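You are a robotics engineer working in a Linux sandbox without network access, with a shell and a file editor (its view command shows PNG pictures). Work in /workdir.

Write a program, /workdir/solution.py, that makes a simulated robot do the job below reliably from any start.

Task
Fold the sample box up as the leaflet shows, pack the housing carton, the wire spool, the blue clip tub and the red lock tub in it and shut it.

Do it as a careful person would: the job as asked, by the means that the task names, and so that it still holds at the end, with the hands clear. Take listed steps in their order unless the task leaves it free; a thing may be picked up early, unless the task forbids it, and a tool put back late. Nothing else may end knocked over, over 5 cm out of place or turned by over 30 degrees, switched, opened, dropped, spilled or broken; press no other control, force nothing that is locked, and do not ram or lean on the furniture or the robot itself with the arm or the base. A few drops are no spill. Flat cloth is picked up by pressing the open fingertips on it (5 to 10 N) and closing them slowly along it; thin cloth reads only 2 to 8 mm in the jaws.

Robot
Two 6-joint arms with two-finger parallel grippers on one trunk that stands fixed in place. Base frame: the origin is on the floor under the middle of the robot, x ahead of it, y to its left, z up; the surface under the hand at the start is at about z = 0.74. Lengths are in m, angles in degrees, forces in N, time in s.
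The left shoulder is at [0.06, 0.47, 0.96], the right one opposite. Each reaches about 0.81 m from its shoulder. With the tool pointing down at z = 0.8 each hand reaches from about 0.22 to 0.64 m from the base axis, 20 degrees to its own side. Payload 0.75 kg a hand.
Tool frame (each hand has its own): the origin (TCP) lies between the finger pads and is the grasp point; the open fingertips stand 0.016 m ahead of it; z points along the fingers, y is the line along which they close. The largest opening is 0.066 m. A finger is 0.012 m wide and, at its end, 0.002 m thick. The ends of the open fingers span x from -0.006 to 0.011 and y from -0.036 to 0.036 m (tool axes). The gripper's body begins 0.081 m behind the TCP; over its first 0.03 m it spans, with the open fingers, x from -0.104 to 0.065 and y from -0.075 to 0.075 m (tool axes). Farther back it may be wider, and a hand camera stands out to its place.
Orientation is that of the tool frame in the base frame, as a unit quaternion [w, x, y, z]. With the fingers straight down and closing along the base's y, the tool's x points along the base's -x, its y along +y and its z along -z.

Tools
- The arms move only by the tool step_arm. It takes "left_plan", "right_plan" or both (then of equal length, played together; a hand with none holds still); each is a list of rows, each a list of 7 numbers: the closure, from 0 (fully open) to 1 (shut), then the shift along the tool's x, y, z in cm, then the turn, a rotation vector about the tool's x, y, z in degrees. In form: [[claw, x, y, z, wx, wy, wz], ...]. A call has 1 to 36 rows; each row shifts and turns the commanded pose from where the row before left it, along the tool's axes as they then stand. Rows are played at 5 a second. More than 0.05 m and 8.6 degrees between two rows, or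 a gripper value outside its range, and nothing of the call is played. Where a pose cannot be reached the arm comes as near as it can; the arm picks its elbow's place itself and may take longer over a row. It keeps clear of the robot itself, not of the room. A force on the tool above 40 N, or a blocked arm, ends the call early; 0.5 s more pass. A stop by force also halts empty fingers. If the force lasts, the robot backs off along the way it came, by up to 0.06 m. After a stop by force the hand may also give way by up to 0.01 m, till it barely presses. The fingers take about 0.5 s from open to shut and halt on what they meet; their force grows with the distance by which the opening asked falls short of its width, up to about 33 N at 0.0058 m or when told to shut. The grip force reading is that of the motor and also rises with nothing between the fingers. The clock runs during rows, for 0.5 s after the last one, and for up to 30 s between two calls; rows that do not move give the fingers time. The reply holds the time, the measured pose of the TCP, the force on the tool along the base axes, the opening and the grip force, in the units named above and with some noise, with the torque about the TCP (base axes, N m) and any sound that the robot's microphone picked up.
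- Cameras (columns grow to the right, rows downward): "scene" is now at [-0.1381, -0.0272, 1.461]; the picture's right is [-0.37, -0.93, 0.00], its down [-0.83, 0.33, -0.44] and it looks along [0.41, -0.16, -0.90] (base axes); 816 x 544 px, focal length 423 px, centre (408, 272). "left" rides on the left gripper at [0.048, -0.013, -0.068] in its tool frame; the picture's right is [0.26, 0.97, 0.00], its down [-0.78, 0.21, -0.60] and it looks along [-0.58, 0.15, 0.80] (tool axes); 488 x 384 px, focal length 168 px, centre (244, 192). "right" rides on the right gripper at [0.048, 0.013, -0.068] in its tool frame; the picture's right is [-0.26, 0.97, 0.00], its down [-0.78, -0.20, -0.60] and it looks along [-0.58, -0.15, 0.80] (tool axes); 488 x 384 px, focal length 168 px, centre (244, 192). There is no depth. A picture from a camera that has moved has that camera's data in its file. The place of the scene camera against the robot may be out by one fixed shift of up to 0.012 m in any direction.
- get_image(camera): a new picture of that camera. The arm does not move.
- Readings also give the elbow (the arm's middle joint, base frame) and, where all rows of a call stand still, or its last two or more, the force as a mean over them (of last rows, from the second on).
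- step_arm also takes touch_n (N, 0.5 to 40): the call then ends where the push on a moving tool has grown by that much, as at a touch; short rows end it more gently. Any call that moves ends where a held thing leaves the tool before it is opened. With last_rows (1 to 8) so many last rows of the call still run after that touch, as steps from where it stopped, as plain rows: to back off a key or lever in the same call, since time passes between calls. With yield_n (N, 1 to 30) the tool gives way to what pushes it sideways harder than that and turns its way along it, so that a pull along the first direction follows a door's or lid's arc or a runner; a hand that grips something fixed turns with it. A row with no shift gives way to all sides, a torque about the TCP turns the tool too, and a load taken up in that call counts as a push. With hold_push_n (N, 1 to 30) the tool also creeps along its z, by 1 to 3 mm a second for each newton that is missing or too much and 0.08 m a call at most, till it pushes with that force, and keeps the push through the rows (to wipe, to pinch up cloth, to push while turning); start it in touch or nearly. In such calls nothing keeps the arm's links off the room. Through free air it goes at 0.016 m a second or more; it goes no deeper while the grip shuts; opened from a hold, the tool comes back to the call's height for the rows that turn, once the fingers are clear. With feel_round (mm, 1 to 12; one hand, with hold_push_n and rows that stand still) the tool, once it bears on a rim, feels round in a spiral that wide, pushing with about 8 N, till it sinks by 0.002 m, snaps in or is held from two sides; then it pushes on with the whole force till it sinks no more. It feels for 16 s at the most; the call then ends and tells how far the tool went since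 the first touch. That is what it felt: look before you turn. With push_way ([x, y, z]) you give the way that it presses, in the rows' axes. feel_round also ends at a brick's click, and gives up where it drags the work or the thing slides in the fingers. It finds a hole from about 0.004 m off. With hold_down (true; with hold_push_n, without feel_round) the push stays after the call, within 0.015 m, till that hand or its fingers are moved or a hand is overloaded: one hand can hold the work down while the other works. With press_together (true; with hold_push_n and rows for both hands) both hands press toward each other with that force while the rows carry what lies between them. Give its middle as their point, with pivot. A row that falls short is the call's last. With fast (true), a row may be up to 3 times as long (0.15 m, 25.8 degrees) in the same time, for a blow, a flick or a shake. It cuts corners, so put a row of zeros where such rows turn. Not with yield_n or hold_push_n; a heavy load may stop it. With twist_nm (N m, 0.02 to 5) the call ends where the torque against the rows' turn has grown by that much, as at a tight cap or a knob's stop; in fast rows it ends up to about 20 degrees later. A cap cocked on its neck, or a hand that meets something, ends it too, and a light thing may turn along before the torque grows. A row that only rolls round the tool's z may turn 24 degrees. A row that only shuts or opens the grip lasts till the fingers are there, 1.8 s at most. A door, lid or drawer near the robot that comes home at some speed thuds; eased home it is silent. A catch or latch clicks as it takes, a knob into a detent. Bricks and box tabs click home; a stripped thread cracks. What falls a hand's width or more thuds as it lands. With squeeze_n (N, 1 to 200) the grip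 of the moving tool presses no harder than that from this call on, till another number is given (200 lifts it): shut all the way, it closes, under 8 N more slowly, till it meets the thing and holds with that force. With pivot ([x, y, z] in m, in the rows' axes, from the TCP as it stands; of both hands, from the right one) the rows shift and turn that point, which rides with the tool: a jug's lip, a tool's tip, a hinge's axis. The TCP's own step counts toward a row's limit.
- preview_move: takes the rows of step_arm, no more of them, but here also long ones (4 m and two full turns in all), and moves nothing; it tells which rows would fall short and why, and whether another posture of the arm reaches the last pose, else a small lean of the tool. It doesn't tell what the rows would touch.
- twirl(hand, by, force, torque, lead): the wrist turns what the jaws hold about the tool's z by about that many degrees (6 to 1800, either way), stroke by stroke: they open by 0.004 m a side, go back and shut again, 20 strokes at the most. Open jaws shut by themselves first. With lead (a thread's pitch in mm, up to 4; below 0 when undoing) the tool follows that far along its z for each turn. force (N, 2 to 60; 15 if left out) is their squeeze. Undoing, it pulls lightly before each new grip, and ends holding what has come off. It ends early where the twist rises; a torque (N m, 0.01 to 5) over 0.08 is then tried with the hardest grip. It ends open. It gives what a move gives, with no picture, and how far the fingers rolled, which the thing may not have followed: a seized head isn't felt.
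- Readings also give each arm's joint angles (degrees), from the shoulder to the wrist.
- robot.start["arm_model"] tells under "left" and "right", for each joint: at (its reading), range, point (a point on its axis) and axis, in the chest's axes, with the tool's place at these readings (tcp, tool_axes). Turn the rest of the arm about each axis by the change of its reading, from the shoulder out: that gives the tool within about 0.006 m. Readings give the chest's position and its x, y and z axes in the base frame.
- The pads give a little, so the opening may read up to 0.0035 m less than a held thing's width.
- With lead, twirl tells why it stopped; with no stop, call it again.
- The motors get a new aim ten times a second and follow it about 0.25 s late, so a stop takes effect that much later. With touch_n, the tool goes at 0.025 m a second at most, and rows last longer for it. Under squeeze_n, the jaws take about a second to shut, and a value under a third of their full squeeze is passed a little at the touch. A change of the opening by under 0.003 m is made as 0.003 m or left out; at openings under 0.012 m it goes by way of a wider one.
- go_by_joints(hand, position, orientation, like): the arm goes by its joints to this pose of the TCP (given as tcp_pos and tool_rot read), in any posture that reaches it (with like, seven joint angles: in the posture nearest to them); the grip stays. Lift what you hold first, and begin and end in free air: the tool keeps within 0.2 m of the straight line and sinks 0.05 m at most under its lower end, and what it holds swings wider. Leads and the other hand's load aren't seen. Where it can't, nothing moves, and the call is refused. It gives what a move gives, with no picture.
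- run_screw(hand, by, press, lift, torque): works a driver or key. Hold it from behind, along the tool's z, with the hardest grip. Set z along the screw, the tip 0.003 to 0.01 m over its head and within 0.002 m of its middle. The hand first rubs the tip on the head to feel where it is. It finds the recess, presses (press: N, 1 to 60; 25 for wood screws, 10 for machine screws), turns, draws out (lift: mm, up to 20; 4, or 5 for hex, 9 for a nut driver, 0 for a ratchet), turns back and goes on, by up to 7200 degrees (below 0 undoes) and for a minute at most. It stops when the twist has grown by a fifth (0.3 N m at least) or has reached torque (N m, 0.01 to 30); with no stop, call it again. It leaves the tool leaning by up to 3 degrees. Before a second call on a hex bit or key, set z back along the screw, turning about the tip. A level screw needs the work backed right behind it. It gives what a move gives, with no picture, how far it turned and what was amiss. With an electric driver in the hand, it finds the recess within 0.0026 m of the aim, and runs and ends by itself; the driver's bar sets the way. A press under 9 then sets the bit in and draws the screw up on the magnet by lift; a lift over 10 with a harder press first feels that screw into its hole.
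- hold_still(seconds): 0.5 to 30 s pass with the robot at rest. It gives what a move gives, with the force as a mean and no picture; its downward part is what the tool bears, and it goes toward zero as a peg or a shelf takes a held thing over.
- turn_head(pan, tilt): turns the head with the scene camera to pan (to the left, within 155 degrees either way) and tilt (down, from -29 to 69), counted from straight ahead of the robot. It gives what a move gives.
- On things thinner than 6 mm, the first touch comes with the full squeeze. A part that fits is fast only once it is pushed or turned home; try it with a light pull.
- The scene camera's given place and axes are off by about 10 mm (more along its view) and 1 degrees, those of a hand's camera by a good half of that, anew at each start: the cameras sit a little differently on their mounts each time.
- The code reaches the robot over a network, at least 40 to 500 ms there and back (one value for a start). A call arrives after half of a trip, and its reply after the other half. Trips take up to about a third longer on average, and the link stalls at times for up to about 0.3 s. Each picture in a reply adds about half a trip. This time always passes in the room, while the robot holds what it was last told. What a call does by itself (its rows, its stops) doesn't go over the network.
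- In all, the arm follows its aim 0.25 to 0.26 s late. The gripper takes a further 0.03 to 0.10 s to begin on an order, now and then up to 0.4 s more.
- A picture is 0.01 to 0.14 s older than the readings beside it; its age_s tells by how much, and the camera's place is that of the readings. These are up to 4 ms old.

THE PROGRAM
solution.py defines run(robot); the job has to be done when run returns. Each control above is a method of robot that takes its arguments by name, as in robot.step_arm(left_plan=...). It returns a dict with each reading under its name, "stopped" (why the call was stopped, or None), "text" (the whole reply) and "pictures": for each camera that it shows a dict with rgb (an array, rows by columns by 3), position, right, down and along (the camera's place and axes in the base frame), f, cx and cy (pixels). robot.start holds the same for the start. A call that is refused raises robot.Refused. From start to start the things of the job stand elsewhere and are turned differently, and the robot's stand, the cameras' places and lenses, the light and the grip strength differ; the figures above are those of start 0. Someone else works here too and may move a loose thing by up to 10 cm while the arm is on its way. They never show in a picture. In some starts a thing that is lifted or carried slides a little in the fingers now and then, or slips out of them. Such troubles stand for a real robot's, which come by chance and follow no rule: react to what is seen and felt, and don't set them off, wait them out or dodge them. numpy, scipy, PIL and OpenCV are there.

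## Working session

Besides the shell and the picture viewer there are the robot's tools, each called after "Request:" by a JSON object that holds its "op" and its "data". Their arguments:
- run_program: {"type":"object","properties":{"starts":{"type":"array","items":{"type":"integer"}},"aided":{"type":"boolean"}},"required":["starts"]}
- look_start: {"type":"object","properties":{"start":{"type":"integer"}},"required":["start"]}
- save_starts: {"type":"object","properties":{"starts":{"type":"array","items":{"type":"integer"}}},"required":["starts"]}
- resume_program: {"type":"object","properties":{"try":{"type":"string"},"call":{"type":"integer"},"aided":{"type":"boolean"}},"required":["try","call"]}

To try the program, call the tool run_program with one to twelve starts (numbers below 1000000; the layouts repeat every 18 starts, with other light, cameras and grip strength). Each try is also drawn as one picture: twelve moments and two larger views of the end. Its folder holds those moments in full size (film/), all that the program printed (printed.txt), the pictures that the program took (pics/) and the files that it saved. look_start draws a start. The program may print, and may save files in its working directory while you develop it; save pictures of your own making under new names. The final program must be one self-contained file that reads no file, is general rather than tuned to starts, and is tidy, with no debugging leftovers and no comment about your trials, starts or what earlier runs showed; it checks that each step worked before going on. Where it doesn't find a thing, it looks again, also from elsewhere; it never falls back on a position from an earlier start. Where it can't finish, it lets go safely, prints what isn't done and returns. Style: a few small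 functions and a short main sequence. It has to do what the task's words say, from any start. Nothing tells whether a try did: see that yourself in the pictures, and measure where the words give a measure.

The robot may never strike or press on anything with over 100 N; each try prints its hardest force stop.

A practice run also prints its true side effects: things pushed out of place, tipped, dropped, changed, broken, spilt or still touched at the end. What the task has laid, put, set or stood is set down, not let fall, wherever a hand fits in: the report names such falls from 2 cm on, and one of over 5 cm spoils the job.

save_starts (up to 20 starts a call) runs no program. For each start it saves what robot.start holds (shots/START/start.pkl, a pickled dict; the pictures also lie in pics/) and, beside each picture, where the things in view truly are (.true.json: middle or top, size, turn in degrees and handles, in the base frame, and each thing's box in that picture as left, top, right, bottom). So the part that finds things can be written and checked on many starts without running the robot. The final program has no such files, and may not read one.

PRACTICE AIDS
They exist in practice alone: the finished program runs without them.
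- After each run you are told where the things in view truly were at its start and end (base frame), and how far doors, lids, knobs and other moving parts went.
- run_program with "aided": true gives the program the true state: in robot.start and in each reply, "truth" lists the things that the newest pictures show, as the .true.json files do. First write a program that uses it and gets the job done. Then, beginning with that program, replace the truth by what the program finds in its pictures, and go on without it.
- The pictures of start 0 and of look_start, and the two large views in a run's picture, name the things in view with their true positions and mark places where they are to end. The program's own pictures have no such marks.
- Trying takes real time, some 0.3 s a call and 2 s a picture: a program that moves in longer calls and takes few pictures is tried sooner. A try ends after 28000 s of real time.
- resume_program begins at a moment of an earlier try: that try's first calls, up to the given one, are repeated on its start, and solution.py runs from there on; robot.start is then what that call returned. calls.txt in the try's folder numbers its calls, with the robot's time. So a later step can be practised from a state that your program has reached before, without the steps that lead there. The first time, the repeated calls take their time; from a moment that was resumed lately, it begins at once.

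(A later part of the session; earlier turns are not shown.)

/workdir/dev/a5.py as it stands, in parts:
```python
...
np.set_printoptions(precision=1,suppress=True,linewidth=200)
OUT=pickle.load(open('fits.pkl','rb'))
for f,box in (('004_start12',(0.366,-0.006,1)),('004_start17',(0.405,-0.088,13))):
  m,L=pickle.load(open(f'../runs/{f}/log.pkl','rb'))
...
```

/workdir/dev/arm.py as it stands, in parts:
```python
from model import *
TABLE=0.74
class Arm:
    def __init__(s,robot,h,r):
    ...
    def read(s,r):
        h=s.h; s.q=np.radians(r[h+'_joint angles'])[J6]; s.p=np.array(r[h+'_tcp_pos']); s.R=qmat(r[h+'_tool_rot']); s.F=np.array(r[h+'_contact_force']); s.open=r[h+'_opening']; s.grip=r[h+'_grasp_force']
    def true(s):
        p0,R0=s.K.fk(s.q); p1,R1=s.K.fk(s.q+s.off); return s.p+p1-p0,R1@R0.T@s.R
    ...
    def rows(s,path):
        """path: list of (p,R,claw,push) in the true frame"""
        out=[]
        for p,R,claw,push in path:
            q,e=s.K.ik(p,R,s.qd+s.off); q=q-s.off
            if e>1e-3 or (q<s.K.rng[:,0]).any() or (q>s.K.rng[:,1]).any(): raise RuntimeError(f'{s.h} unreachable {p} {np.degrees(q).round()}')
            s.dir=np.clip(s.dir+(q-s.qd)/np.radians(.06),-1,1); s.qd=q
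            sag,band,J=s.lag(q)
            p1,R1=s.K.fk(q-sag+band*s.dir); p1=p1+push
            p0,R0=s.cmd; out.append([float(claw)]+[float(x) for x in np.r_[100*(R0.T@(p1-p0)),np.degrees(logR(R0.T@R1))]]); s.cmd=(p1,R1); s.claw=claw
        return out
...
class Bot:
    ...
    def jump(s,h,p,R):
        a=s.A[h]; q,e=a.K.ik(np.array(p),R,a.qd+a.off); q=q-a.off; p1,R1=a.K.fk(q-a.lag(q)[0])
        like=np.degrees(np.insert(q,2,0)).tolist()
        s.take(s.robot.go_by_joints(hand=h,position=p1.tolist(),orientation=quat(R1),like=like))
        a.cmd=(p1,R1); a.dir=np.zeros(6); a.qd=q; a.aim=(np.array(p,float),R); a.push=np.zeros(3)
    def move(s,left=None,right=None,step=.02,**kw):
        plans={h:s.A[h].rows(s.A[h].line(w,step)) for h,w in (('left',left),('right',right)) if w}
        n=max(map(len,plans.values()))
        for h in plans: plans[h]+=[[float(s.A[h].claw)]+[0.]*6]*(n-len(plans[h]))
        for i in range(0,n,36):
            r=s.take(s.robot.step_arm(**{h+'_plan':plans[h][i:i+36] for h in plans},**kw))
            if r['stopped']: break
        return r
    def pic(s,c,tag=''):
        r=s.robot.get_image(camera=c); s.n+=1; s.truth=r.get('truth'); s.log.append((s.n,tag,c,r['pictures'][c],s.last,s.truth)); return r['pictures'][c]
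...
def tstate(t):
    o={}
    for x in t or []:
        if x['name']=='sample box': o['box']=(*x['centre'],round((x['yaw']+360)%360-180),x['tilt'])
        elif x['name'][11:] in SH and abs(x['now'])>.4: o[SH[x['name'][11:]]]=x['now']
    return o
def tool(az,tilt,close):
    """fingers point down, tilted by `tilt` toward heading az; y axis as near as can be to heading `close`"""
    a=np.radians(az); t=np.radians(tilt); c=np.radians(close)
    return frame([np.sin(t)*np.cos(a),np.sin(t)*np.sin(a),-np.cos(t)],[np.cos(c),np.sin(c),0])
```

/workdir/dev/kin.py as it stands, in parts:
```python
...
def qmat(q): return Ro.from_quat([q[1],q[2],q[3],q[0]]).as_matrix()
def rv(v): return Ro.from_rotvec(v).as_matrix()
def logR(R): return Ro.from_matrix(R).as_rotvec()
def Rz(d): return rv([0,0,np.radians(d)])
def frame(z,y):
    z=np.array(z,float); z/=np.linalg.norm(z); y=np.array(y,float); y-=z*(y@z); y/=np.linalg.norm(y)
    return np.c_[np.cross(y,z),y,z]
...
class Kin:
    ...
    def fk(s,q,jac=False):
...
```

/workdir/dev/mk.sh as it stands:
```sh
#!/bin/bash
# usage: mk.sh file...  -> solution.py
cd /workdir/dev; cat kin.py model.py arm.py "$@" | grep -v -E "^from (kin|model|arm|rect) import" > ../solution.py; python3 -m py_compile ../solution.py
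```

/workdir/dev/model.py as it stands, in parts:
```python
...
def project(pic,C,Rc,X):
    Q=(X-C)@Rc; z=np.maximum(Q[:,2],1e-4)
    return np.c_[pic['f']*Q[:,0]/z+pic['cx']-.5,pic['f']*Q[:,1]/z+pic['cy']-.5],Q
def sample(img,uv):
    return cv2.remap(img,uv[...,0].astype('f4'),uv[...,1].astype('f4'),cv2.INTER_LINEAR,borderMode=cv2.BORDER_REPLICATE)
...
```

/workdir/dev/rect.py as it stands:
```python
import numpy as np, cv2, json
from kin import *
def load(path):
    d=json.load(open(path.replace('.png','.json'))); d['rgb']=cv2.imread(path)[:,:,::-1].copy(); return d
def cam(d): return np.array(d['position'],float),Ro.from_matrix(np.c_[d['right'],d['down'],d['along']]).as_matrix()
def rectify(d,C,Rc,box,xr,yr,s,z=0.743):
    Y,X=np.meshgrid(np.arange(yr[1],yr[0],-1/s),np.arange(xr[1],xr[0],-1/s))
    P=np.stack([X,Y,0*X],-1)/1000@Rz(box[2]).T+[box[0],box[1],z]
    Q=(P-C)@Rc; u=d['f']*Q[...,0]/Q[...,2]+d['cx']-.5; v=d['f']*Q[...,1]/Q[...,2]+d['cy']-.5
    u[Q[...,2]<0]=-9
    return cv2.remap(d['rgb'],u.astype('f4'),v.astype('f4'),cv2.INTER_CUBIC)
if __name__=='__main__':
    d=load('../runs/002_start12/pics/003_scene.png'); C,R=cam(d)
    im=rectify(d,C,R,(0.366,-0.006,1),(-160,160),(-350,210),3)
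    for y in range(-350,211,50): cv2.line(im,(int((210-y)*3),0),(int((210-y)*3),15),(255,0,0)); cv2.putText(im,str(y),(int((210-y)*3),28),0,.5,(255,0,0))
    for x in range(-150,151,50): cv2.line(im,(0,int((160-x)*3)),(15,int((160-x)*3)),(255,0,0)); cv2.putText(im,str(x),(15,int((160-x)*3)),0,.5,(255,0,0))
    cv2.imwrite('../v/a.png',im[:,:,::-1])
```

Request:
{"op": "run_program", "data": {"starts": [12], "aided": true}}

```text
start 12: the program ran to its end; ended at 23 s after 24 calls; force stops 0; side effects: sample box is still touched; picture: runs/005_start12/film.png
truly, at the start (base frame, m): sample box middle [0.366, -0.006, 0.741], turned -179.0 degrees; housing carton middle [0.53, 0.3, 0.751], turned 135.0 degrees; sample box inside top [0.366, -0.008, 0.743], turned -179.0 degrees; wire spool middle [0.487, 0.207, 0.751], turned -156.0 degrees; blue clip tub middle [0.384, 0.23, 0.751], turned -55.0 degrees; red lock tub middle [0.291, 0.22, 0.751], turned -56.0 degrees; sample box right side middle [0.256, -0.009, 0.741], turned to 0.0 degrees (shut 90.0, open 0.0); sample box right back ear middle [0.259, -0.113, 0.741], turned to 0.0 degrees (shut 90.0, open 0.0); black lead plug middle [0.417, 0.406, 0.746], turned -90.0 degrees; sample box back wall middle [0.368, -0.111, 0.741], turned to -0.0 degrees (shut 90.0, open 0.0); sample box right front ear middle [0.253, 0.099, 0.741], turned to -0.0 degrees (shut 90.0, open 0.0); black lead plug middle [0.417, 0.452, 0.746], turned -90.0 degrees; sample box front wall middle [0.363, 0.099, 0.741], turned to -0.0 degrees (shut 90.0, open 0.0); sample box wall top middle [0.363, 0.126, 0.741], turned to -0.0 degrees (shut 90.0, open 0.0); red lead plug middle [0.417, 0.504, 0.746],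 turned -90.0 degrees; sample box inner wall middle [0.362, 0.153, 0.741], turned to 0.0 degrees (shut 90.0, open 0.0)
truly, at the end (base frame, m): sample box middle [0.37, -0.013, 0.741], turned -179.0 degrees; housing carton middle [0.53, 0.3, 0.751], turned 135.0 degrees; sample box inside top [0.37, -0.014, 0.743], turned -179.0 degrees; wire spool middle [0.487, 0.207, 0.751], turned -156.0 degrees; blue clip tub middle [0.384, 0.23, 0.751], turned -55.0 degrees; red lock tub middle [0.291, 0.22, 0.751], turned -56.0 degrees; sample box front wall middle [0.367, 0.093, 0.742], turned to 0.0 degrees (shut 90.0, open 0.0); sample box right side middle [0.26, -0.015, 0.742], turned to 0.1 degrees (shut 90.0, open 0.0); sample box wall top middle [0.367, 0.119, 0.742], turned to -0.0 degrees (shut 90.0, open 0.0); sample box right back ear middle [0.262, -0.12, 0.742], turned to 0.1 degrees (shut 90.0, open 0.0); sample box right front ear middle [0.257, 0.092, 0.742], turned to 0.0 degrees (shut 90.0, open 0.0); sample box inner wall middle [0.366, 0.146, 0.742], turned to -0.0 degrees (shut 90.0, open 0.0); sample box left side middle [0.48, -0.01, 0.742], turned to 0.1 degrees (shut 90.0, open 0.0); sample box left front ear middle [0.477, 0.097, 0.742], turned to 0.0 degrees (shut 90.0, open 0.0); sample box back wall middle [0.372, -0.118, 0.741], turned to 0.0 degrees (shut 90.0, open 0.0); sample box right lid wing middle [0.274, -0.223, 0.742], turned to 0.0 degrees (shut 90.0, open 0.0)
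truly, parts that move: sample box right side turns from 90 (shut) to 0 (open) degrees: 0 at the start, 0 to 0.1 on the way, 0.1 at the end; sample box right back ear turns from 90 (shut) to 0 (open) degrees: 0 at the start, 0 to 0.1 on the way, 0.1 at the end; sample box back wall turns from 90 (shut) to 0 (open) degrees: -0 at the start, -0 to -0 on the way, 0 at the end; sample box right front ear turns from 90 (shut) to 0 (open) degrees: -0 at the start, -0 to -0 on the way, 0 at the end; sample box front wall turns from 90 (shut) to 0 (open) degrees: -0 at the start, -0 to -0 on the way, 0 at the end; sample box wall top turns from 90 (shut) to 0 (open) degrees: -0 at the start, -0 to -0 on the way, -0 at the end; sample box inner wall turns from 90 (shut) to 0 (open) degrees: 0 at the start, 0 to 0 on the way, -0 at the end; sample box left front ear turns from 90 (shut) to 0 (open) degrees: -0 at the start, -0 to -0 on the way, 0 at the end
] err [ 1.1 -1.5  5.7] [-0.1 -0.3  0.2] F [-2.1  4.3  5.8] op 0.0 {'box': (0.366, -0.006, 0.741, 1, 0)}
7 3 r tip [-148.3  -41.9   23.8] err [ 1.6 -1.9 20.9] [-0.2 -0.2 -0.4] F [0.4 0.8 5.7] op 0.0 {'box': (0.366, -0.006, 0.741, 1, 0)}
8 0 l tip [-19.4  38.8   7.9] err [ 0.5 -1.3  4.9] [ 0.1 -0.3  0.2] F [-2.1  5.8  5.5] op 0.0 {'box': (0.366, -0.006, 0.741, 1, 0)}
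8 0 r tip [-148.6  -42.2   23.2] err [ 1.3 -2.2 23.3] [-0.2 -0.2 -0.4] F [ 0.8 -0.2  4.9] op 0.0 {'box': (0.366, -0.006, 0.741, 1, 0)}
9 -3 l tip [-19.1  38.1   7.8] err [ 0.8 -1.9  7.8] [-0.1 -0.6  0.2] F [-6.   7.7  9.7] op 0.0 {'box': (0.366, -0.006, 0.741, 1, 0)}
9 -3 r tip [-148.6  -42.4   23. ] err [ 1.3 -2.4 26.1] [-0.2 -0.2 -0.4] F [0.3 0.5 4.5] op 0.0 {'box': (0.366, -0.006, 0.741, 1, 0)}
10 -6 l tip [-18.2  36.6   7.5] err [ 1.7 -3.3 10.4] [-0.3 -0.9 -0.1] F [-7.7  9.3 12.9] op 0.0 {'box': (0.367, -0.008, 0.741, 1, 0)}
10 -6 r tip [-148.6  -42.5   22.8] err [ 1.3 -2.5 28.8] [-0.2 -0.2 -0.4] F [0.5 0.3 5.2] op 0.0 {'box': (0.367, -0.008, 0.741, 1, 0)}
11 hold l tip [-16.1  32.9   7.9] err [ 3.8 -6.7 10.6] [-1.3 -1.2 -0.1] F [-8.4 10.6 18.6] op 0.0 {'box': (0.369, -0.011, 0.741, 1, 0)}
13 -140 r tip [-142.2  -46.4   25.1] err [-2.  -6.3 25.2] [-0.5  0.3  0.3] F [ -6.4 -10.1   3.9] op 0.0 {'box': (0.369, -0.012, 0.741, 1, 0)}
14 -135 r tip [-137.3  -45.9   25.9] err [-2.1 -5.8 26. ] [-0.5  0.3  0.4] F [-6.9 -9.9  4.6] op 0.0 {'box': (0.369, -0.012, 0.741, 1, 0)}
15 -132 r tip [-135.3  -46.6   26. ] err [-3.  -6.5 26. ] [-0.5  0.4  0.5] F [-5.9 -9.5  4.4] op 0.0 {'box': (0.369, -0.012, 0.741, 1, 0)}
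16 -129 r tip [-132.1  -45.9   25.8] err [-2.9 -5.8 25.8] [-0.5  0.4  0.3] F [ -5.9 -10.3   4.8] op 0.0 {'box': (0.369, -0.012, 0.741, 1, 0)}
18 ('arc', 5) r tip [-131.6  -45.8   28.6] err [-2.  -5.7 24.9] [-0.5  0.6 -0.2] F [  5.7  10.1 -10.9] op 0.0 {'box': (0.369, -0.012, 0.741, 1, 0)}
19 ('arc', 10) r tip [-132.5  -47.2   31.6] err [-3.3 -7.1 24.2] [-0.9  0.7  0.1] F [ 1.   5.6 -9. ] op 0.0 {'box': (0.37, -0.012, 0.741, 1, 0)}
20 ('arc', 20) r tip [-128.5  -45.4   40.3] err [-1.3 -5.4 25.6] [-0.4  0.7 -0. ] F [-2.  -0.6 -7.9] op 0.0 {'box': (0.37, -0.012, 0.741, 1, 0)}
21 ('arc', 30) r tip [-126.3  -45.    47.5] err [-2.3 -4.9 26. ] [-0.6  0.6  0.3] F [-2.2 -1.3 -8.2] op 0.0 {'box': (0.37, -0.013, 0.741, 1, 0)}
22 ('arc', 45) r tip [-119.   -44.7   56.3] err [-1.8 -4.6 25.9] [-0.5  0.7  0.3] F [-2.  -1.6 -9.2] op 0.0 {'box': (0.37, -0.013, 0.741, 1, 0)}
{'box': (0.37, -0.013, 0.741, 1, 0)}
```

```bash
cd /workdir/dev; cat > e4.py <<'E'
def run(robot):
    B=Bot(robot); L,R_=B.A['left'],B.A['right']
    L.off=np.radians([-1.8,-0.6,0.5,5.5,-0.4,4.4]); R_.off=np.radians([-1.1,0.7,-1.,1.5,3.,-1.1])
    out=open('out.txt','w')
    B.jump('left',[.33,.2,.95],tool(-75,35,15))
    for close in (0,90,-90):
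      for tilt in (0,25):
        B.jump('right',[.36,-.12,.9],tool(90,tilt,close)); p0,R0=R_.cmd
        for x in (.27,.25,.23,.21,.19):
            r=robot.preview_move(right_plan=[[0,*(R0.T@[x-.36,0,0]*100),0,0,0],[0,*(R0.T@[0,0,-.144]*100),0,0,0]])
            print(close,tilt,x,r['text'],file=out)
    B.jump('left',[.36,.16,.90],frame([0,-.75,-.66],[1,0,0]))
    for k,(c,cl) in enumerate(((0,0),(45,0),(90,0),(90,1),(135,1),(180,1))):
        B.jump('right',[.36,-.06,.83],tool(90,10,c)); B.move(right=[dict(claw=cl,n=3)]); B.pic('left')
    B.pic('scene')
    pickle.dump(B.log,open('log.pkl','wb'))
E
./mk.sh e4.py
```

```text
(no output)
```

Request:
{"op": "run_program", "data": {"starts": [12]}}

```text
start 12: the program ran to its end; ended at 41 s after 57 calls; force stops 0; side effects: none; picture: runs/006_start12/film.png
truly, at the start (base frame, m): sample box middle [0.366, -0.006, 0.741], turned -179.0 degrees; housing carton middle [0.53, 0.3, 0.751], turned 135.0 degrees; sample box inside top [0.366, -0.008, 0.743], turned -179.0 degrees; wire spool middle [0.487, 0.207, 0.751], turned -156.0 degrees; blue clip tub middle [0.384, 0.23, 0.751], turned -55.0 degrees; red lock tub middle [0.291, 0.22, 0.751], turned -56.0 degrees; sample box right side middle [0.256, -0.009, 0.741], turned to 0.0 degrees (shut 90.0, open 0.0); sample box right back ear middle [0.259, -0.113, 0.741], turned to 0.0 degrees (shut 90.0, open 0.0); black lead plug middle [0.417, 0.406, 0.746], turned -90.0 degrees; sample box back wall middle [0.368, -0.111, 0.741], turned to -0.0 degrees (shut 90.0, open 0.0); sample box right front ear middle [0.253, 0.099, 0.741], turned to -0.0 degrees (shut 90.0, open 0.0); black lead plug middle [0.417, 0.452, 0.746],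 turned -90.0 degrees; sample box front wall middle [0.363, 0.099, 0.741], turned to -0.0 degrees (shut 90.0, open 0.0); sample box wall top middle [0.363, 0.126, 0.741], turned to -0.0 degrees (shut 90.0, open 0.0); red lead plug middle [0.417, 0.504, 0.746], turned -90.0 degrees; sample box inner wall middle [0.362, 0.153, 0.741], turned to 0.0 degrees (shut 90.0, open 0.0)
truly, at the end (base frame, m): sample box middle [0.366, -0.006, 0.741], turned -179.0 degrees; housing carton middle [0.53, 0.3, 0.751], turned 135.0 degrees; sample box inside top [0.366, -0.008, 0.743], turned -179.0 degrees; wire spool middle [0.487, 0.207, 0.751], turned -156.0 degrees; blue clip tub middle [0.384, 0.23, 0.751], turned -55.0 degrees; red lock tub middle [0.291, 0.22, 0.751], turned -56.0 degrees; sample box back wall middle [0.368, -0.111, 0.741], turned to -0.0 degrees (shut 90.0, open 0.0); sample box right back ear middle [0.259, -0.113, 0.741], turned to 0.0 degrees (shut 90.0, open 0.0); sample box right side middle [0.256, -0.009, 0.741], turned to 0.0 degrees (shut 90.0, open 0.0); sample box left back ear middle [0.478, -0.108, 0.741], turned to 0.0 degrees (shut 90.0, open 0.0); sample box left side middle [0.476, -0.003, 0.741], turned to 0.0 degrees (shut 90.0, open 0.0); sample box inner wall middle [0.362, 0.153, 0.741], turned to 0.0 degrees (shut 90.0, open 0.0); sample box wall top middle [0.363, 0.126, 0.741], turned to -0.0 degrees (shut 90.0, open 0.0); sample box front wall middle [0.363, 0.099, 0.741], turned to -0.0 degrees (shut 90.0, open 0.0); sample box lid middle [0.371, -0.211, 0.741], turned to 0.0 degrees (shut 90.0, open 0.0); sample box right front ear middle [0.253, 0.099, 0.741], turned to -0.0 degrees (shut 90.0, open 0.0)
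truly, parts that move: sample box right side turns from 90 (shut) to 0 (open) degrees: 0 at the start, 0 to 0 on the way, 0 at the end; sample box right back ear turns from 90 (shut) to 0 (open) degrees: 0 at the start, 0 to 0 on the way, 0 at the end; sample box back wall turns from 90 (shut) to 0 (open) degrees: -0 at the start, -0 to -0 on the way, -0 at the end; sample box right front ear turns from 90 (shut) to 0 (open) degrees: -0 at the start, -0 to -0 on the way, -0 at the end; sample box front wall turns from 90 (shut) to 0 (open) degrees: -0 at the start, -0 to -0 on the way, -0 at the end; sample box wall top turns from 90 (shut) to 0 (open) degrees: -0 at the start, -0 to -0 on the way, -0 at the end; sample box inner wall turns from 90 (shut) to 0 (open) degrees: 0 at the start, 0 to 0 on the way, 0 at the end; sample box left front ear turns from 90 (shut) to 0 (open) degrees: -0 at the start, -0 to -0 on the way, -0 at the end
```

```bash
cd /workdir/dev; cat > mont.py <<'E'
import sys,glob,cv2,numpy as np
# mont.py run [cols] [scale] [select...]
run=sorted(glob.glob(f'/workdir/runs/{sys.argv[1]}*'))[-1]; cols=int(sys.argv[2]); sc=float(sys.argv[3])
fs=[f for f in sorted(glob.glob(run+'/pics/*.png'),key=lambda f:int(f.split('/')[-1].split('_')[0])) if '/000_' not in f]
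if len(sys.argv)>4: fs=eval('fs['+sys.argv[4]+']') if ':' in sys.argv[4] else [f for f in fs if f.split('/')[-1].split('_')[0].lstrip('0') in sys.argv[4:]]
ims=[]
for f in fs:
    im=cv2.imread(f)
    if 'scene' in f:
        import json; d=json.load(open(f[:-3]+'json')); Q=(np.array([.37,-.04,.8])-d['position'])@np.c_[d['right'],d['down'],d['along']]
        u,v=d['f']*Q[:2]/Q[2]+[408,272]; w=d['f']*.27/Q[2]; im=cv2.warpAffine(im,np.array([[244/w,0,244-u*244/w],[0,244/w,192-v*244/w]]),(488,384),flags=cv2.INTER_CUBIC)
    im=(255*(im/255.)**.75).astype('u1'); im=cv2.resize(im,None,fx=sc,fy=sc,interpolation=cv2.INTER_CUBIC if sc>1 else cv2.INTER_AREA); cv2.putText(im,f.split('/')[-1][:-4],(4,16),0,.55,(0,255,255),2); ims.append(im)
while len(ims)%cols: ims.append(ims[0]*0)
cv2.imwrite('/workdir/v/a.png',np.vstack([np.hstack(ims[i:i+cols]) for i in range(0,len(ims),cols)]))
E
python3 mont.py 006 3 1; cut -c1-170 ../runs/006*/out.txt
```

```text
0 0 0.27 every row is in reach
0 0 0.25 every row is in reach
0 0 0.23 right hand would fall short: row 2 (row 2: the arm would meet the robot's body; short by 0.045 m and 0.0 degrees; no clear posture reaches the last pose from her
0 0 0.21 right hand would fall short: row 2 (row 2: the arm would meet the robot's body; short by 0.082 m and 0.0 degrees; no clear posture reaches the last pose from her
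0 0 0.19 right hand would fall short: row 2 (row 2: the arm would meet the robot's body; short by 0.09 m and 0.0 degrees; no clear posture reaches the last pose from here
0 25 0.27 every row is in reach
0 25 0.25 right hand would fall short: row 2 (row 2: the arm would meet the robot's body; short by 0.016 m and 0.0 degrees; no clear posture reaches the last pose from he
0 25 0.23 right hand would fall short: row 2 (row 2: the arm would meet the robot's body; short by 0.054 m and 0.0 degrees; no clear posture reaches the last pose from he
0 25 0.21 right hand would fall short: row 2 (row 2: the arm would meet the robot's body; short by 0.082 m and 0.0 degrees; no clear posture reaches the last pose from he
0 25 0.19 right hand would fall short: row 2 (row 2: the arm would meet the robot's body; short by 0.088 m and 0.0 degrees; no clear posture reaches the last pose from he
90 0 0.27 every row is in reach
90 0 0.25 every row is in reach
90 0 0.23 right hand would fall short: row 2 (row 2: the arm would meet the robot's body; short by 0.004 m and 0.0 degrees; no clear posture reaches the last pose from he
90 0 0.21 every row is in reach
90 0 0.19 right hand would fall short: row 2 (row 2: the arm would meet the robot's body; short by 0.054 m and 0.0 degrees; no clear posture reaches the last pose from he
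90 25 0.27 every row is in reach
90 25 0.25 every row is in reach
90 25 0.23 right hand would fall short: row 2 (row 2: the arm would meet the robot's body; short by 0.007 m and 0.0 degrees; no clear posture reaches the last pose from h
90 25 0.21 right hand would fall short: row 2 (row 2: the arm would meet the robot's body; short by 0.007 m and 0.0 degrees; no clear posture reaches the last pose from h
90 25 0.19 right hand would fall short: row 2 (row 2: the arm would meet the robot's body; short by 0.073 m and 0.0 degrees; no clear posture reaches the last pose from h
-90 0 0.27 every row is in reach
-90 0 0.25 every row is in reach
-90 0 0.23 every row is in reach
-90 0 0.21 every row is in reach
-90 0 0.19 right hand would fall short: row 2 (row 2: the arm would meet the robot's body; short by 0.053 m and 0.0 degrees; no clear posture reaches the last pose from h
-90 25 0.27 every row is in reach
-90 25 0.25 every row is in reach
-90 25 0.23 every row is in reach
-90 25 0.21 right hand would fall short: row 2 (row 2: the arm would meet the robot's body; short by 0.004 m and 0.0 degrees; no clear posture reaches the last pose from 
-90 25 0.19 right hand would fall short: row 2 (row 2: the arm would meet the robot's body; short by 0.073 m and 0.0 degrees; no clear posture reaches the last pose from 
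```

View /workdir/v/a.png

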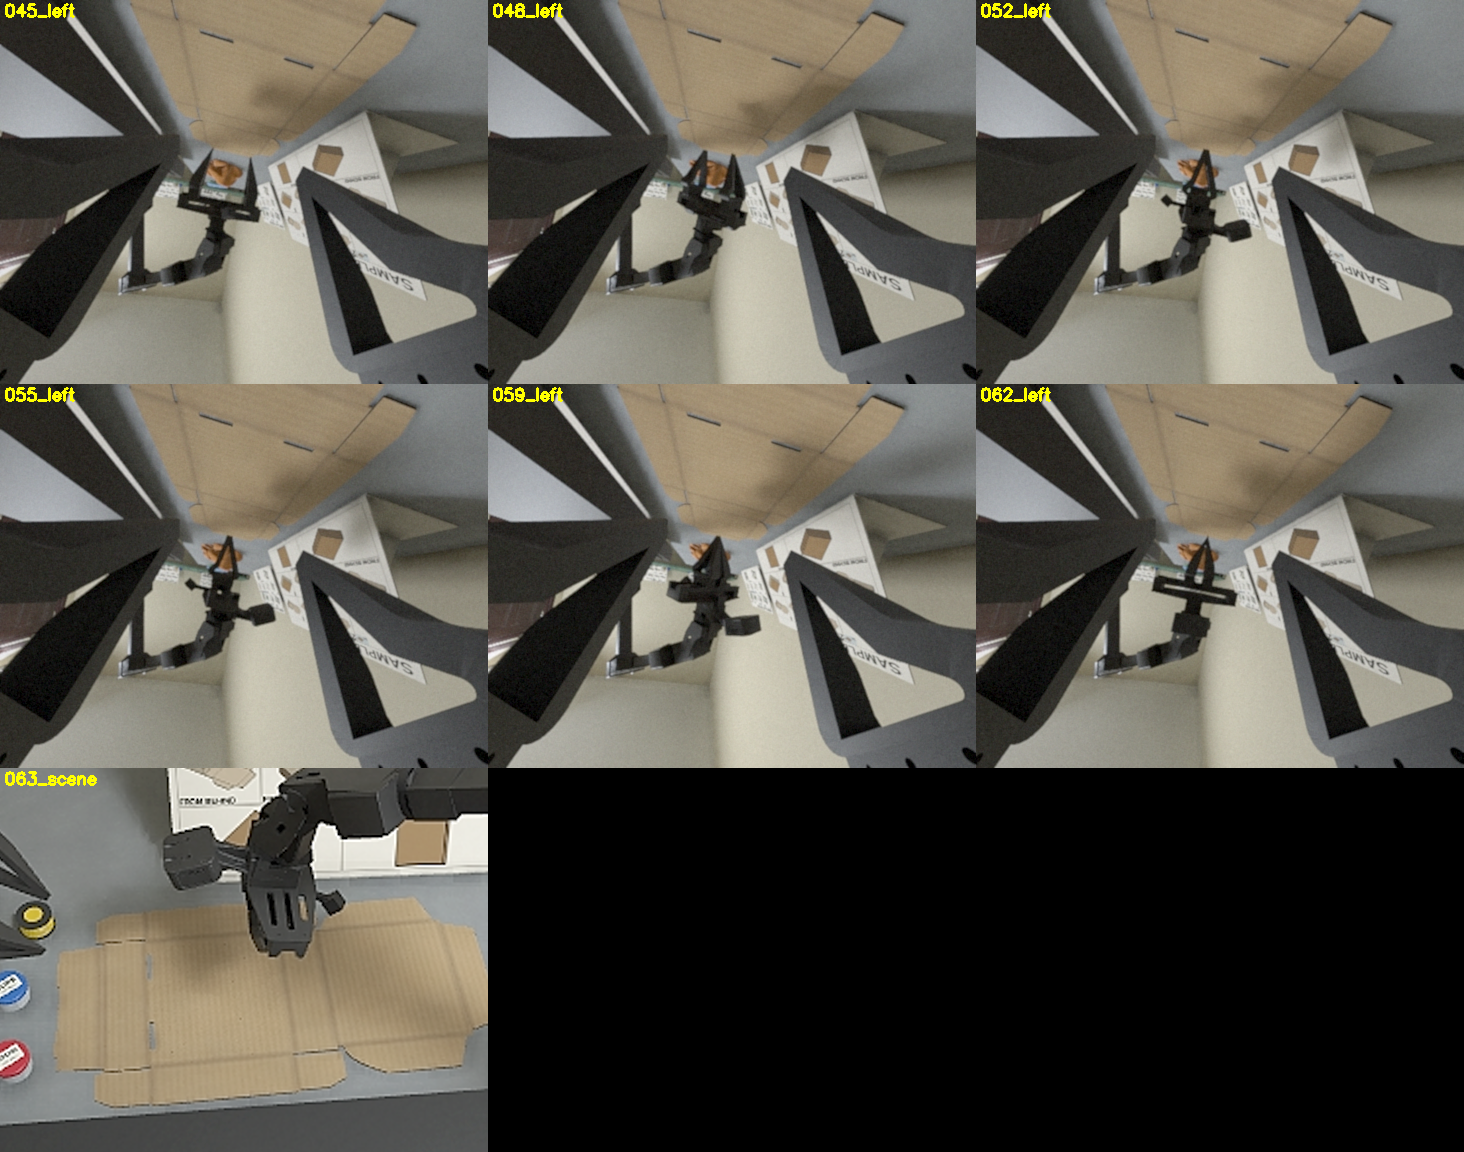

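```bash
cd /workdir/dev; cat > common.py <<'E'
class Ex:
    def __init__(s,robot):
        s.B=Bot(robot); s.L,s.R=s.B.A['left'],s.B.A['right']
        s.L.off=np.radians([-1.8,-0.6,0.5,5.5,-0.4,4.4]); s.R.off=np.radians([-1.1,0.7,-1.,1.5,3.,-1.1])
        s.o=np.array([.366,-.006,TABLE]); s.Bx=Rz(1); s.out=open('out.txt','w')
    def sync(s):
        b=tstate(s.B.last.get('truth')).get('box')
        if b: s.o=np.array([b[0],b[1],TABLE]); s.Bx=Rz(b[3])
    def W(s,x,y,z): return s.o+s.Bx@np.array([x,y,z])/1000
    def at(s,tip,R,pt=(0,0,16),**k):
        pt=np.array(pt)/1000; R=s.Bx@R
        return dict(p=s.W(*tip)-R@pt,R=R,pivot=pt,**k)
    def rep(s,tag,h='right'):
        a=s.B.A[h]; p,R=a.true()
        print(s.B.n,tag,h[0],'tip',(s.Bx.T@(p+R@[0,0,.016]-s.o)*1000).round(1),'err',((p-a.aim[0])*1000).round(1),np.degrees(logR(R@a.aim[1].T)).round(1),'F',a.F,'op',a.open,a.grip,tstate(s.B.last.get('truth')),'SOUND' if 'sound' in s.B.last['text'] else '',file=s.out,flush=True)
def Ry(d): return rv([0,np.radians(d),0])
def Rx(d): return rv([np.radians(d),0,0])
def claw(w): return 1-w/66
E
python3 - <<'E'
s=open('/workdir/dev/arm.py').read()
s=s.replace("p1,R1=s.K.fk(q-sag+band*s.dir); p1=p1+push","tau=J[:3].T@push; wt=min(1,np.linalg.norm(push)/3); d=s.dir*(1-wt)+wt*np.clip(tau/(band*KP),-1,1)*.5\n            p1,R1=s.K.fk(q-sag+band*d+tau/KP)")
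s=s.replace("TABLE=0.74","TABLE=0.74\nKP=np.array([55,265,227,12,37,12.])")
open('/workdir/dev/arm.py','w').write(s)
E
cat > e5.py <<'E'
def run(robot):
    E=Ex(robot); B=E.B; at=E.at; rep=E.rep
    RL=tool(-75,35,15); RR=tool(90,10,0)
    B.jump('left',E.W(0,250,200),RL); B.jump('right',E.W(-106,-20,120),RR)
    R0=Ry(-2.5)@RR
    B.move(right=[at((-106,0,20),R0,claw=0)]); rep('hover')
    B.pic('right')
    for z in (8,4,2,0):
        B.move(right=[at((-106,0,z),R0)],step=.005); rep(z)
    B.move(right=[dict(push=[0,0,-5])]); rep('press')
    for w in (62,58,54):
        B.move(right=[dict(claw=claw(w),n=2)]); rep(('w',w))
    B.pic('right')
    for a,w in ((4,54),(8,52),(12,50),(16,46),(20,40),(20,30),(20,20),(10,10),(0,0)):
        R=Ry(a)@RR
        B.move(right=[at((-79,0,3),R,pt=(0,w/2,16),claw=claw(w),n=3)]); rep((a,w))
        if (a,w) in((12,50),(20,30),(0,0)): B.pic('right')
    B.move(right=[dict(push=[0,0,0],claw=claw(40),n=4)]); rep('open')
    B.move(right=[at((-95,0,90),RR)]); rep('up')
    B.move(right=[dict(n=10)]); rep('wait')
    B.pic('scene')
E
./mk.sh common.py e5.py
```

```text
(no output)
```

Request:
{"op": "run_program", "data": {"starts": [12], "aided": true}}

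```text
start 12: the program ran to its end; ended at 34 s after 29 calls; force stops 0; side effects: none; picture: runs/007_start12/film.png
truly, at the start (base frame, m): sample box middle [0.366, -0.006, 0.741], turned -179.0 degrees; housing carton middle [0.53, 0.3, 0.751], turned 135.0 degrees; sample box inside top [0.366, -0.008, 0.743], turned -179.0 degrees; wire spool middle [0.487, 0.207, 0.751], turned -156.0 degrees; blue clip tub middle [0.384, 0.23, 0.751], turned -55.0 degrees; red lock tub middle [0.291, 0.22, 0.751], turned -56.0 degrees; sample box right side middle [0.256, -0.009, 0.741], turned to 0.0 degrees (shut 90.0, open 0.0); sample box right back ear middle [0.259, -0.113, 0.741], turned to 0.0 degrees (shut 90.0, open 0.0); black lead plug middle [0.417, 0.406, 0.746], turned -90.0 degrees; sample box back wall middle [0.368, -0.111, 0.741], turned to -0.0 degrees (shut 90.0, open 0.0); sample box right front ear middle [0.253, 0.099, 0.741], turned to -0.0 degrees (shut 90.0, open 0.0); black lead plug middle [0.417, 0.452, 0.746], turned -90.0 degrees; sample box front wall middle [0.363, 0.099, 0.741], turned to -0.0 degrees (shut 90.0, open 0.0); sample box wall top middle [0.363, 0.126, 0.741], turned to -0.0 degrees (shut 90.0, open 0.0); red lead plug middle [0.417, 0.504, 0.746], turned -90.0 degrees; sample box inner wall middle [0.362, 0.153, 0.741], turned to 0.0 degrees (shut 90.0, open 0.0)
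truly, at the end (base frame, m): sample box middle [0.366, -0.005, 0.741], turned -179.0 degrees; housing carton middle [0.53, 0.3, 0.751], turned 135.0 degrees; sample box inside top [0.366, -0.007, 0.743], turned -179.0 degrees; wire spool middle [0.487, 0.207, 0.751], turned -156.0 degrees; blue clip tub middle [0.384, 0.23, 0.751], turned -55.0 degrees; red lock tub middle [0.291, 0.22, 0.751], turned -56.0 degrees; sample box right side middle [0.256, -0.007, 0.742], turned to 0.1 degrees (shut 90.0, open 0.0); sample box right back ear middle [0.258, -0.112, 0.742], turned to 0.0 degrees (shut 90.0, open 0.0); sample box right front ear middle [0.253, 0.1, 0.742], turned to 0.0 degrees (shut 90.0, open 0.0); sample box front wall middle [0.363, 0.1, 0.741], turned to 0.0 degrees (shut 90.0, open 0.0); sample box back wall middle [0.368, -0.11, 0.742], turned to 0.0 degrees (shut 90.0, open 0.0); sample box wall top middle [0.363, 0.127, 0.741], turned to -0.0 degrees (shut 90.0, open 0.0); sample box inner wall middle [0.362, 0.154, 0.742], turned to -0.0 degrees (shut 90.0, open 0.0); sample box left side middle [0.476, -0.002, 0.741], turned to -0.0 degrees (shut 90.0, open 0.0); sample box right lid wing middle [0.271, -0.216, 0.742], turned to 0.0 degrees (shut 90.0, open 0.0); black lead plug middle [0.417, 0.406, 0.746], turned -90.0 degrees
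truly, parts that move: sample box right side turns from 90 (shut) to 0 (open) degrees: 0 at the start, 0 to 0.1 on the way, 0.1 at the end; sample box right back ear turns from 90 (shut) to 0 (open) degrees: 0 at the start, 0 to 0 on the way, 0 at the end; sample box back wall turns from 90 (shut) to 0 (open) degrees: -0 at the start, -0 to -0 on the way, 0 at the end; sample box right front ear turns from 90 (shut) to 0 (open) degrees: -0 at the start, -0 to -0 on the way, 0 at the end; sample box front wall turns from 90 (shut) to 0 (open) degrees: -0 at the start, -0 to -0 on the way, 0 at the end; sample box wall top turns from 90 (shut) to 0 (open) degrees: -0 at the start, -0 to -0 on the way, -0 at the end; sample box inner wall turns from 90 (shut) to 0 (open) degrees: 0 at the start, 0 to 0 on the way, -0 at the end; sample box left front ear turns from 90 (shut) to 0 (open) degrees: -0 at the start, -0 to -0 on the way, -0 at the end
```

```bash
cd /workdir/dev; python3 mont.py 007 3 1; cat ../runs/007*/out.txt
```

```text
3 hover r tip [-106.8    0.3   20.1] err [-0.9  0.3  0.1] [ 0.  -0.3 -0.1] F [ -4.1 -12.7   4.4] op 0.066 0.0 {'box': (0.366, -0.006, 0.741, 1, 0)} 
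5 8 r tip [-107.3    0.5   10.2] err [-1.3  0.5  2.2] [ 0.   0.  -0.1] F [-3.9 -9.9  5.3] op 0.066 0.0 {'box': (0.366, -0.006, 0.741, 1, 0)} 
6 4 r tip [-107.3    0.7   10. ] err [-1.3  0.7  6. ] [ 0.  -0.1 -0.1] F [-4.  -9.1  4.2] op 0.066 0.0 {'box': (0.366, -0.006, 0.741, 1, 0)} 
7 2 r tip [-107.2    0.9   10. ] err [-1.2  0.9  8. ] [ 0.1 -0.  -0.1] F [-3.9 -9.   5. ] op 0.066 0.1 {'box': (0.366, -0.006, 0.741, 1, 0)} 
8 0 r tip [-107.3    1.1   10. ] err [-1.3  1.1 10. ] [ 0.1 -0.  -0.1] F [-3.4 -7.7  4.8] op 0.066 0.1 {'box': (0.366, -0.006, 0.741, 1, 0)} 
9 press r tip [-107.3    1.2   10. ] err [-1.3  1.2 10. ] [ 0.1 -0.  -0.1] F [-3.  -7.7  4.9] op 0.066 0.1 {'box': (0.366, -0.006, 0.741, 1, 0)} 
10 ('w', 62) r tip [-107.     1.7    9.9] err [-1.1  1.6  9.9] [ 0.2 -0.1  0. ] F [-2.1 -3.4  4.7] op 0.062 0.1 {'box': (0.366, -0.006, 0.741, 1, 0)} 
11 ('w', 58) r tip [-107.6    1.2    9.7] err [-1.6  1.2  9.7] [0.1 0.1 0.1] F [ -5.5 -12.4   2.6] op 0.0581 0.1 {'box': (0.366, -0.006, 0.741, 1, 0)} 
12 ('w', 54) r tip [-107.2    1.2    9.7] err [-1.2  1.1  9.7] [0.  0.  0.1] F [-1.7 -4.   3.9] op 0.055 0.0 {'box': (0.366, -0.006, 0.741, 1, 0)} 
14 (4, 54) r tip [-107.6    1.2   14.4] err [-1.9  1.1  9.5] [ 0.1 -0.7  0.5] F [ -8.  -13.5   3.3] op 0.055 0.0 {'box': (0.366, -0.006, 0.741, 1, 0)} 
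15 (8, 52) r tip [-105.3    0.9   15.6] err [-0.8  0.9  9. ] [ 0.2 -0.8  0.9] F [ -9.3 -13.5   2.9] op 0.0519 0.0 {'box': (0.366, -0.006, 0.741, 1, 0)} 
16 (12, 50) r tip [-103.5    1.7   17.4] err [-0.3  1.7  9.2] [ 0.  -1.   0.8] F [ -8.7 -13.8   3.2] op 0.0491 0.0 {'box': (0.366, -0.006, 0.741, 1, 0)} 
18 (16, 46) r tip [-100.8    0.8   18.5] err [0.1 0.9 9.3] [ 0.  -1.1  1.1] F [ -9.6 -14.4   2.9] op 0.046 0.0 {'box': (0.366, -0.006, 0.741, 1, 0)} 
19 (20, 40) r tip [-96.5   0.3  17.7] err [1.  0.4 8. ] [ 0.1 -1.3  0.9] F [ -9.7 -14.3   4.3] op 0.04 0.1 {'box': (0.366, -0.006, 0.741, 1, 0)} 
20 (20, 30) r tip [-93.4   0.4  16.7] err [-0.6  0.4  8.7] [ 0.2 -1.3  0.9] F [ -8.5 -13.    3.7] op 0.0299 0.2 {'box': (0.366, -0.006, 0.741, 1, 0)} 
22 (20, 20) r tip [-88.1   0.4  14.6] err [0.  0.4 8.3] [ 0.2 -1.1  0.9] F [-10.4 -14.6   3.9] op 0.0198 0.0 {'box': (0.366, -0.006, 0.741, 1, 0)} 
23 (10, 10) r tip [-85.4  -2.5   0.2] err [-1.3 -2.2 -3.7] [-1.   0.6  0.8] F [ 8.4 12.4 -1.8] op 0.0092 0.0 {'box': (0.366, -0.006, 0.741, 1, 0)} 
24 (0, 0) r tip [-83.   -2.1  -0.8] err [-3.7 -1.8 -3.7] [-1.1  1.2  0.4] F [ 7.1 13.1 -2.6] op 0.0 17.2 {'box': (0.365, -0.005, 0.741, 1, 0)} 
26 open r tip [-80.    3.7   9.8] err [-1.   3.6  6.8] [ 0.3 -0.   0.2] F [ 6.1  9.2 -7. ] op 0.04 0.0 {'box': (0.366, -0.005, 0.741, 1, 0)} 
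27 up r tip [-93.9   6.1 100. ] err [1.  6.  9.9] [ 0.7 -0.1  0.5] F [-0.1 -1.9 -8. ] op 0.04 0.1 {'box': (0.366, -0.005, 0.741, 1, 0)} 
28 wait r tip [-94.    6.6 101.7] err [ 0.8  6.4 11.6] [ 0.7 -0.2  0.5] F [ 0.4  0.4 -8.1] op 0.04 0.1 {'box': (0.366, -0.005, 0.741, 1, 0)} 
```

View /workdir/v/a.png

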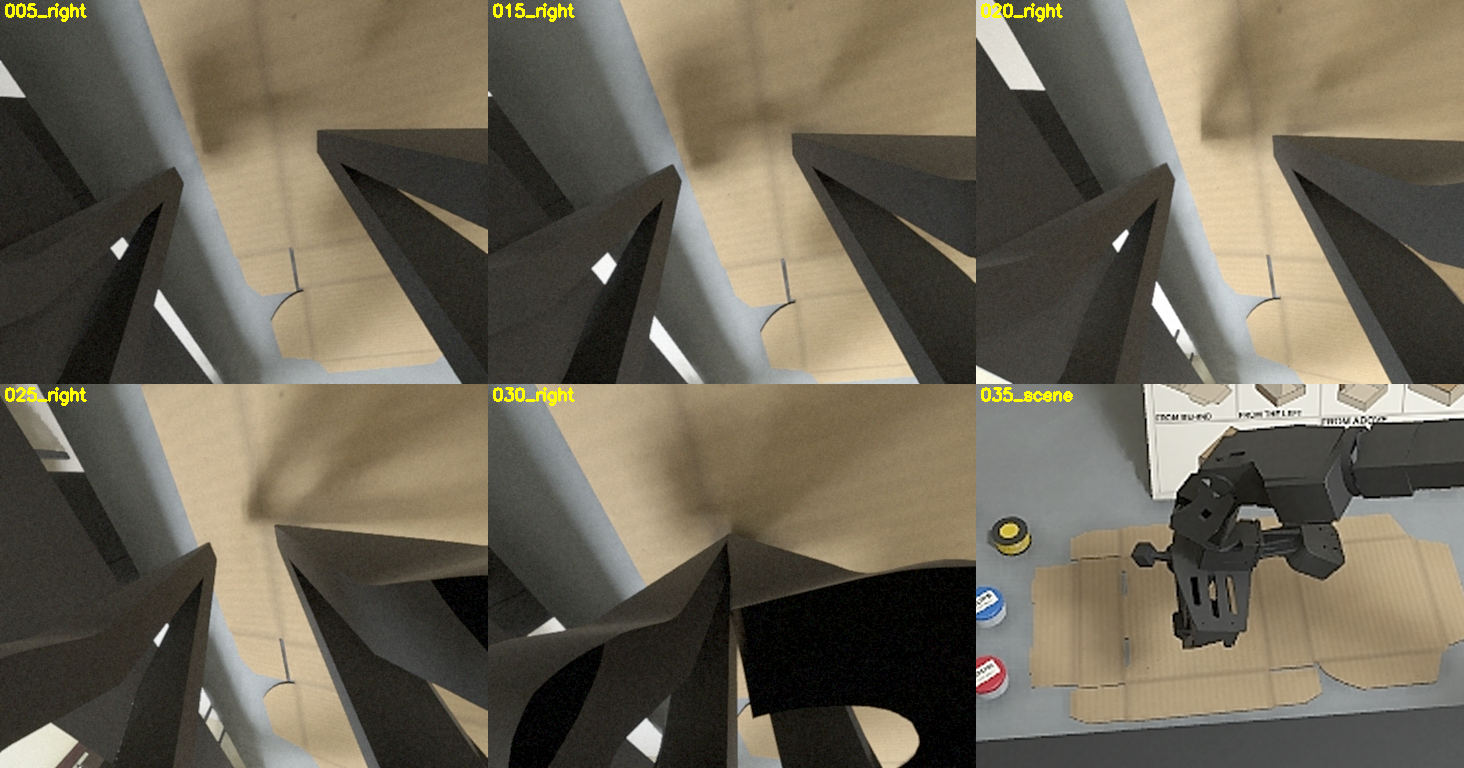

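```bash
cd /workdir/dev; cat > a7.py <<'E'
from model import *
from rect import cam
from scipy.optimize import least_squares
np.set_printoptions(precision=2,suppress=True,linewidth=200)
OUT=pickle.load(open('fits.pkl','rb'))
def mount0(s):
    z=np.array([-.5773,-.1533*s,.802]); x=np.array([-.2562*s,.9666,0]); z/=np.linalg.norm(z); x-=z*(x@z); x/=np.linalg.norm(x)
    return np.array([.048,.013*s,-.068]),np.c_[x,np.cross(z,x),z]
CAL={('004_start12','left'):[-5.5,3.6,.8,0,.1,-.1],('004_start12','right'):[-10.2,-3.2,10.3,0,-.2,0],('004_start17','left'):[-6,2.9,7.2,.2,-.9,0],('004_start17','right'):[-1.4,-1.8,-2.4,.4,.3,.1]}
D=[]
for (f,h),m in CAL.items():
    P=[o[3] for o in OUT if o[0]==f and o[1]==h]; g=np.sort([p['rgb'].astype('f4').max(2) for p in P],0)[-3]
    r=[o[2] for o in OUT if o[0]==f and o[1]==h]; c=np.mean([qmat(x[h+'_tool_rot']).T@(cam(p)[0]-x[h+'_tcp_pos']) for x,p in zip(r,P)],0); print(f,h,c*1000)
    D.append((h,g,P[0],np.array(m,float),c))
def outline(v):
    xa,xb,t,k1,k2,k3,za,xo=v
    return np.array([(xo+30*k1,t+30*k2,16-30),(xo,t,16),(xa,0,za),(xb,0,16),(xb-30*k3,0,16-30)])/1000
def pts(v):
    o=outline(v); T=[np.linspace(.05,.93,12),[.5],np.linspace(.2,.8,5),np.linspace(.07,.95,12)]
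    X=np.array([o[i]+t*(o[i+1]-o[i]) for i in range(4) for t in T[i]]); G=np.array([o[i+1]-o[i] for i in range(4) for t in T[i]])
    return np.r_[X+[0,.033,0],(X+[0,.033,0])*[1,-1,1]],np.r_[G,G*[1,-1,1]]
def proj(d,m,X):
    C,R=mount0(1 if d[0]=='right' else -1); return project(d[2],d[4]+m[:3]/1000,rv(np.radians(m[3:]))@R,X)[0]
v=np.array([6,-6,2,.15,.35,.2,16,6.]); ms=[d[3].copy() for d in D]
for reach in (14,10,6,4,3,2,2):
    X,G=pts(v); obs=[]
    for d,m in zip(D,ms):
        uv=proj(d,m,X); tg=proj(d,m,X+G*1e-3)-uv; n=np.c_[tg[:,1],-tg[:,0]]; n/=np.linalg.norm(n,axis=1)[:,None]; n*=np.where(np.arange(len(X))<len(X)//2,-1,1)[:,None]
        s=np.arange(-reach-1,reach+1.01,.25); I=sample(d[1],uv[:,None]+s[None,:,None]*n[:,None]); gr=I[:,8:]-I[:,:-8]
        w=np.maximum(gr-gr.max(1,keepdims=True)*.7,0); off=(w*s[4:-4]).sum(1)/(w.sum(1)+1e-9); obs.append((uv+off[:,None]*n,n,gr.max(1)>20))
    def res(x):
        X,_=pts(x[:8]); o=[]
        for k,d in enumerate(D):
            m=x[8+6*k:14+6*k]; u,n,ok=obs[k]; r=((proj(d,m,X)-u)*n).sum(1)[ok]; o+=[r/np.sqrt(1+np.abs(r)/.5)/.4,(m-d[3])/[1,1,3,.25,.25,.25]]
        return np.concatenate(o)
    s=least_squares(res,np.r_[v,np.concatenate(ms)]); v=s.x[:8]; ms=list(s.x[8:].reshape(-1,6)); print(reach,v,s.cost)
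print(np.array(ms)); ims=[]
for d,m in zip(D,ms):
    im=cv2.resize(d[1].astype('u1'),None,fx=3,fy=3,interpolation=cv2.INTER_CUBIC)[:,:,None].repeat(3,2).copy()
    for u in proj(d,m,pts(v)[0]): cv2.circle(im,tuple(((u+.5)*3).astype(int)),2,(0,0,255),-1)
    ims.append(im[330:750,330:1170])
cv2.imwrite('../v/a.png',np.vstack([np.hstack(ims[:2]),np.hstack(ims[2:])]))
E
python3 a7.py
```

```text
004_start12 left [ 47.61 -11.78 -68.17]
004_start12 right [ 47.23  12.64 -67.97]
004_start17 left [ 46.43 -12.67 -67.09]
004_start17 right [ 48.42  12.1  -68.77]
14 [ 7.09 -1.83  0.51  0.23  0.31  0.19 18.3   9.07] 99.54042921658427
10 [ 6.65 -1.71 -0.49  0.24  0.27  0.19 15.34  8.54] 62.53249792592769
6 [10.12 -1.64 -1.41  0.24  0.29  0.19 15.47  8.85] 49.08577823571287
4 [-2.31e+08 -1.46e+00 -9.48e-01  2.37e-01  3.08e-01  1.89e-01  1.06e+07  8.49e+00] 29.688742120757233
3 [-1.59e+10 -1.51e+00  3.14e-01  2.29e-01  3.38e-01  1.91e-01  1.29e+10  8.18e+00] 28.245049976830316
2 [-4.75e+11 -1.51e+00  2.04e-01  2.26e-01  3.41e-01  1.91e-01 -1.40e+10  8.26e+00] 25.777502359902705
2 [-1.40e+12 -1.50e+00  1.71e-01  2.26e-01  3.41e-01  1.91e-01  5.68e+10  8.26e+00] 25.792204973638974
[[ -5.75   2.91   1.43   0.24   0.14   0.04]
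 [-10.01  -4.14  11.39  -0.2   -0.33  -0.06]
 [ -5.04   3.03   6.59   0.51  -0.87   0.09]
 [ -2.3   -2.37  -3.52  -0.02   0.34   0.58]]
```

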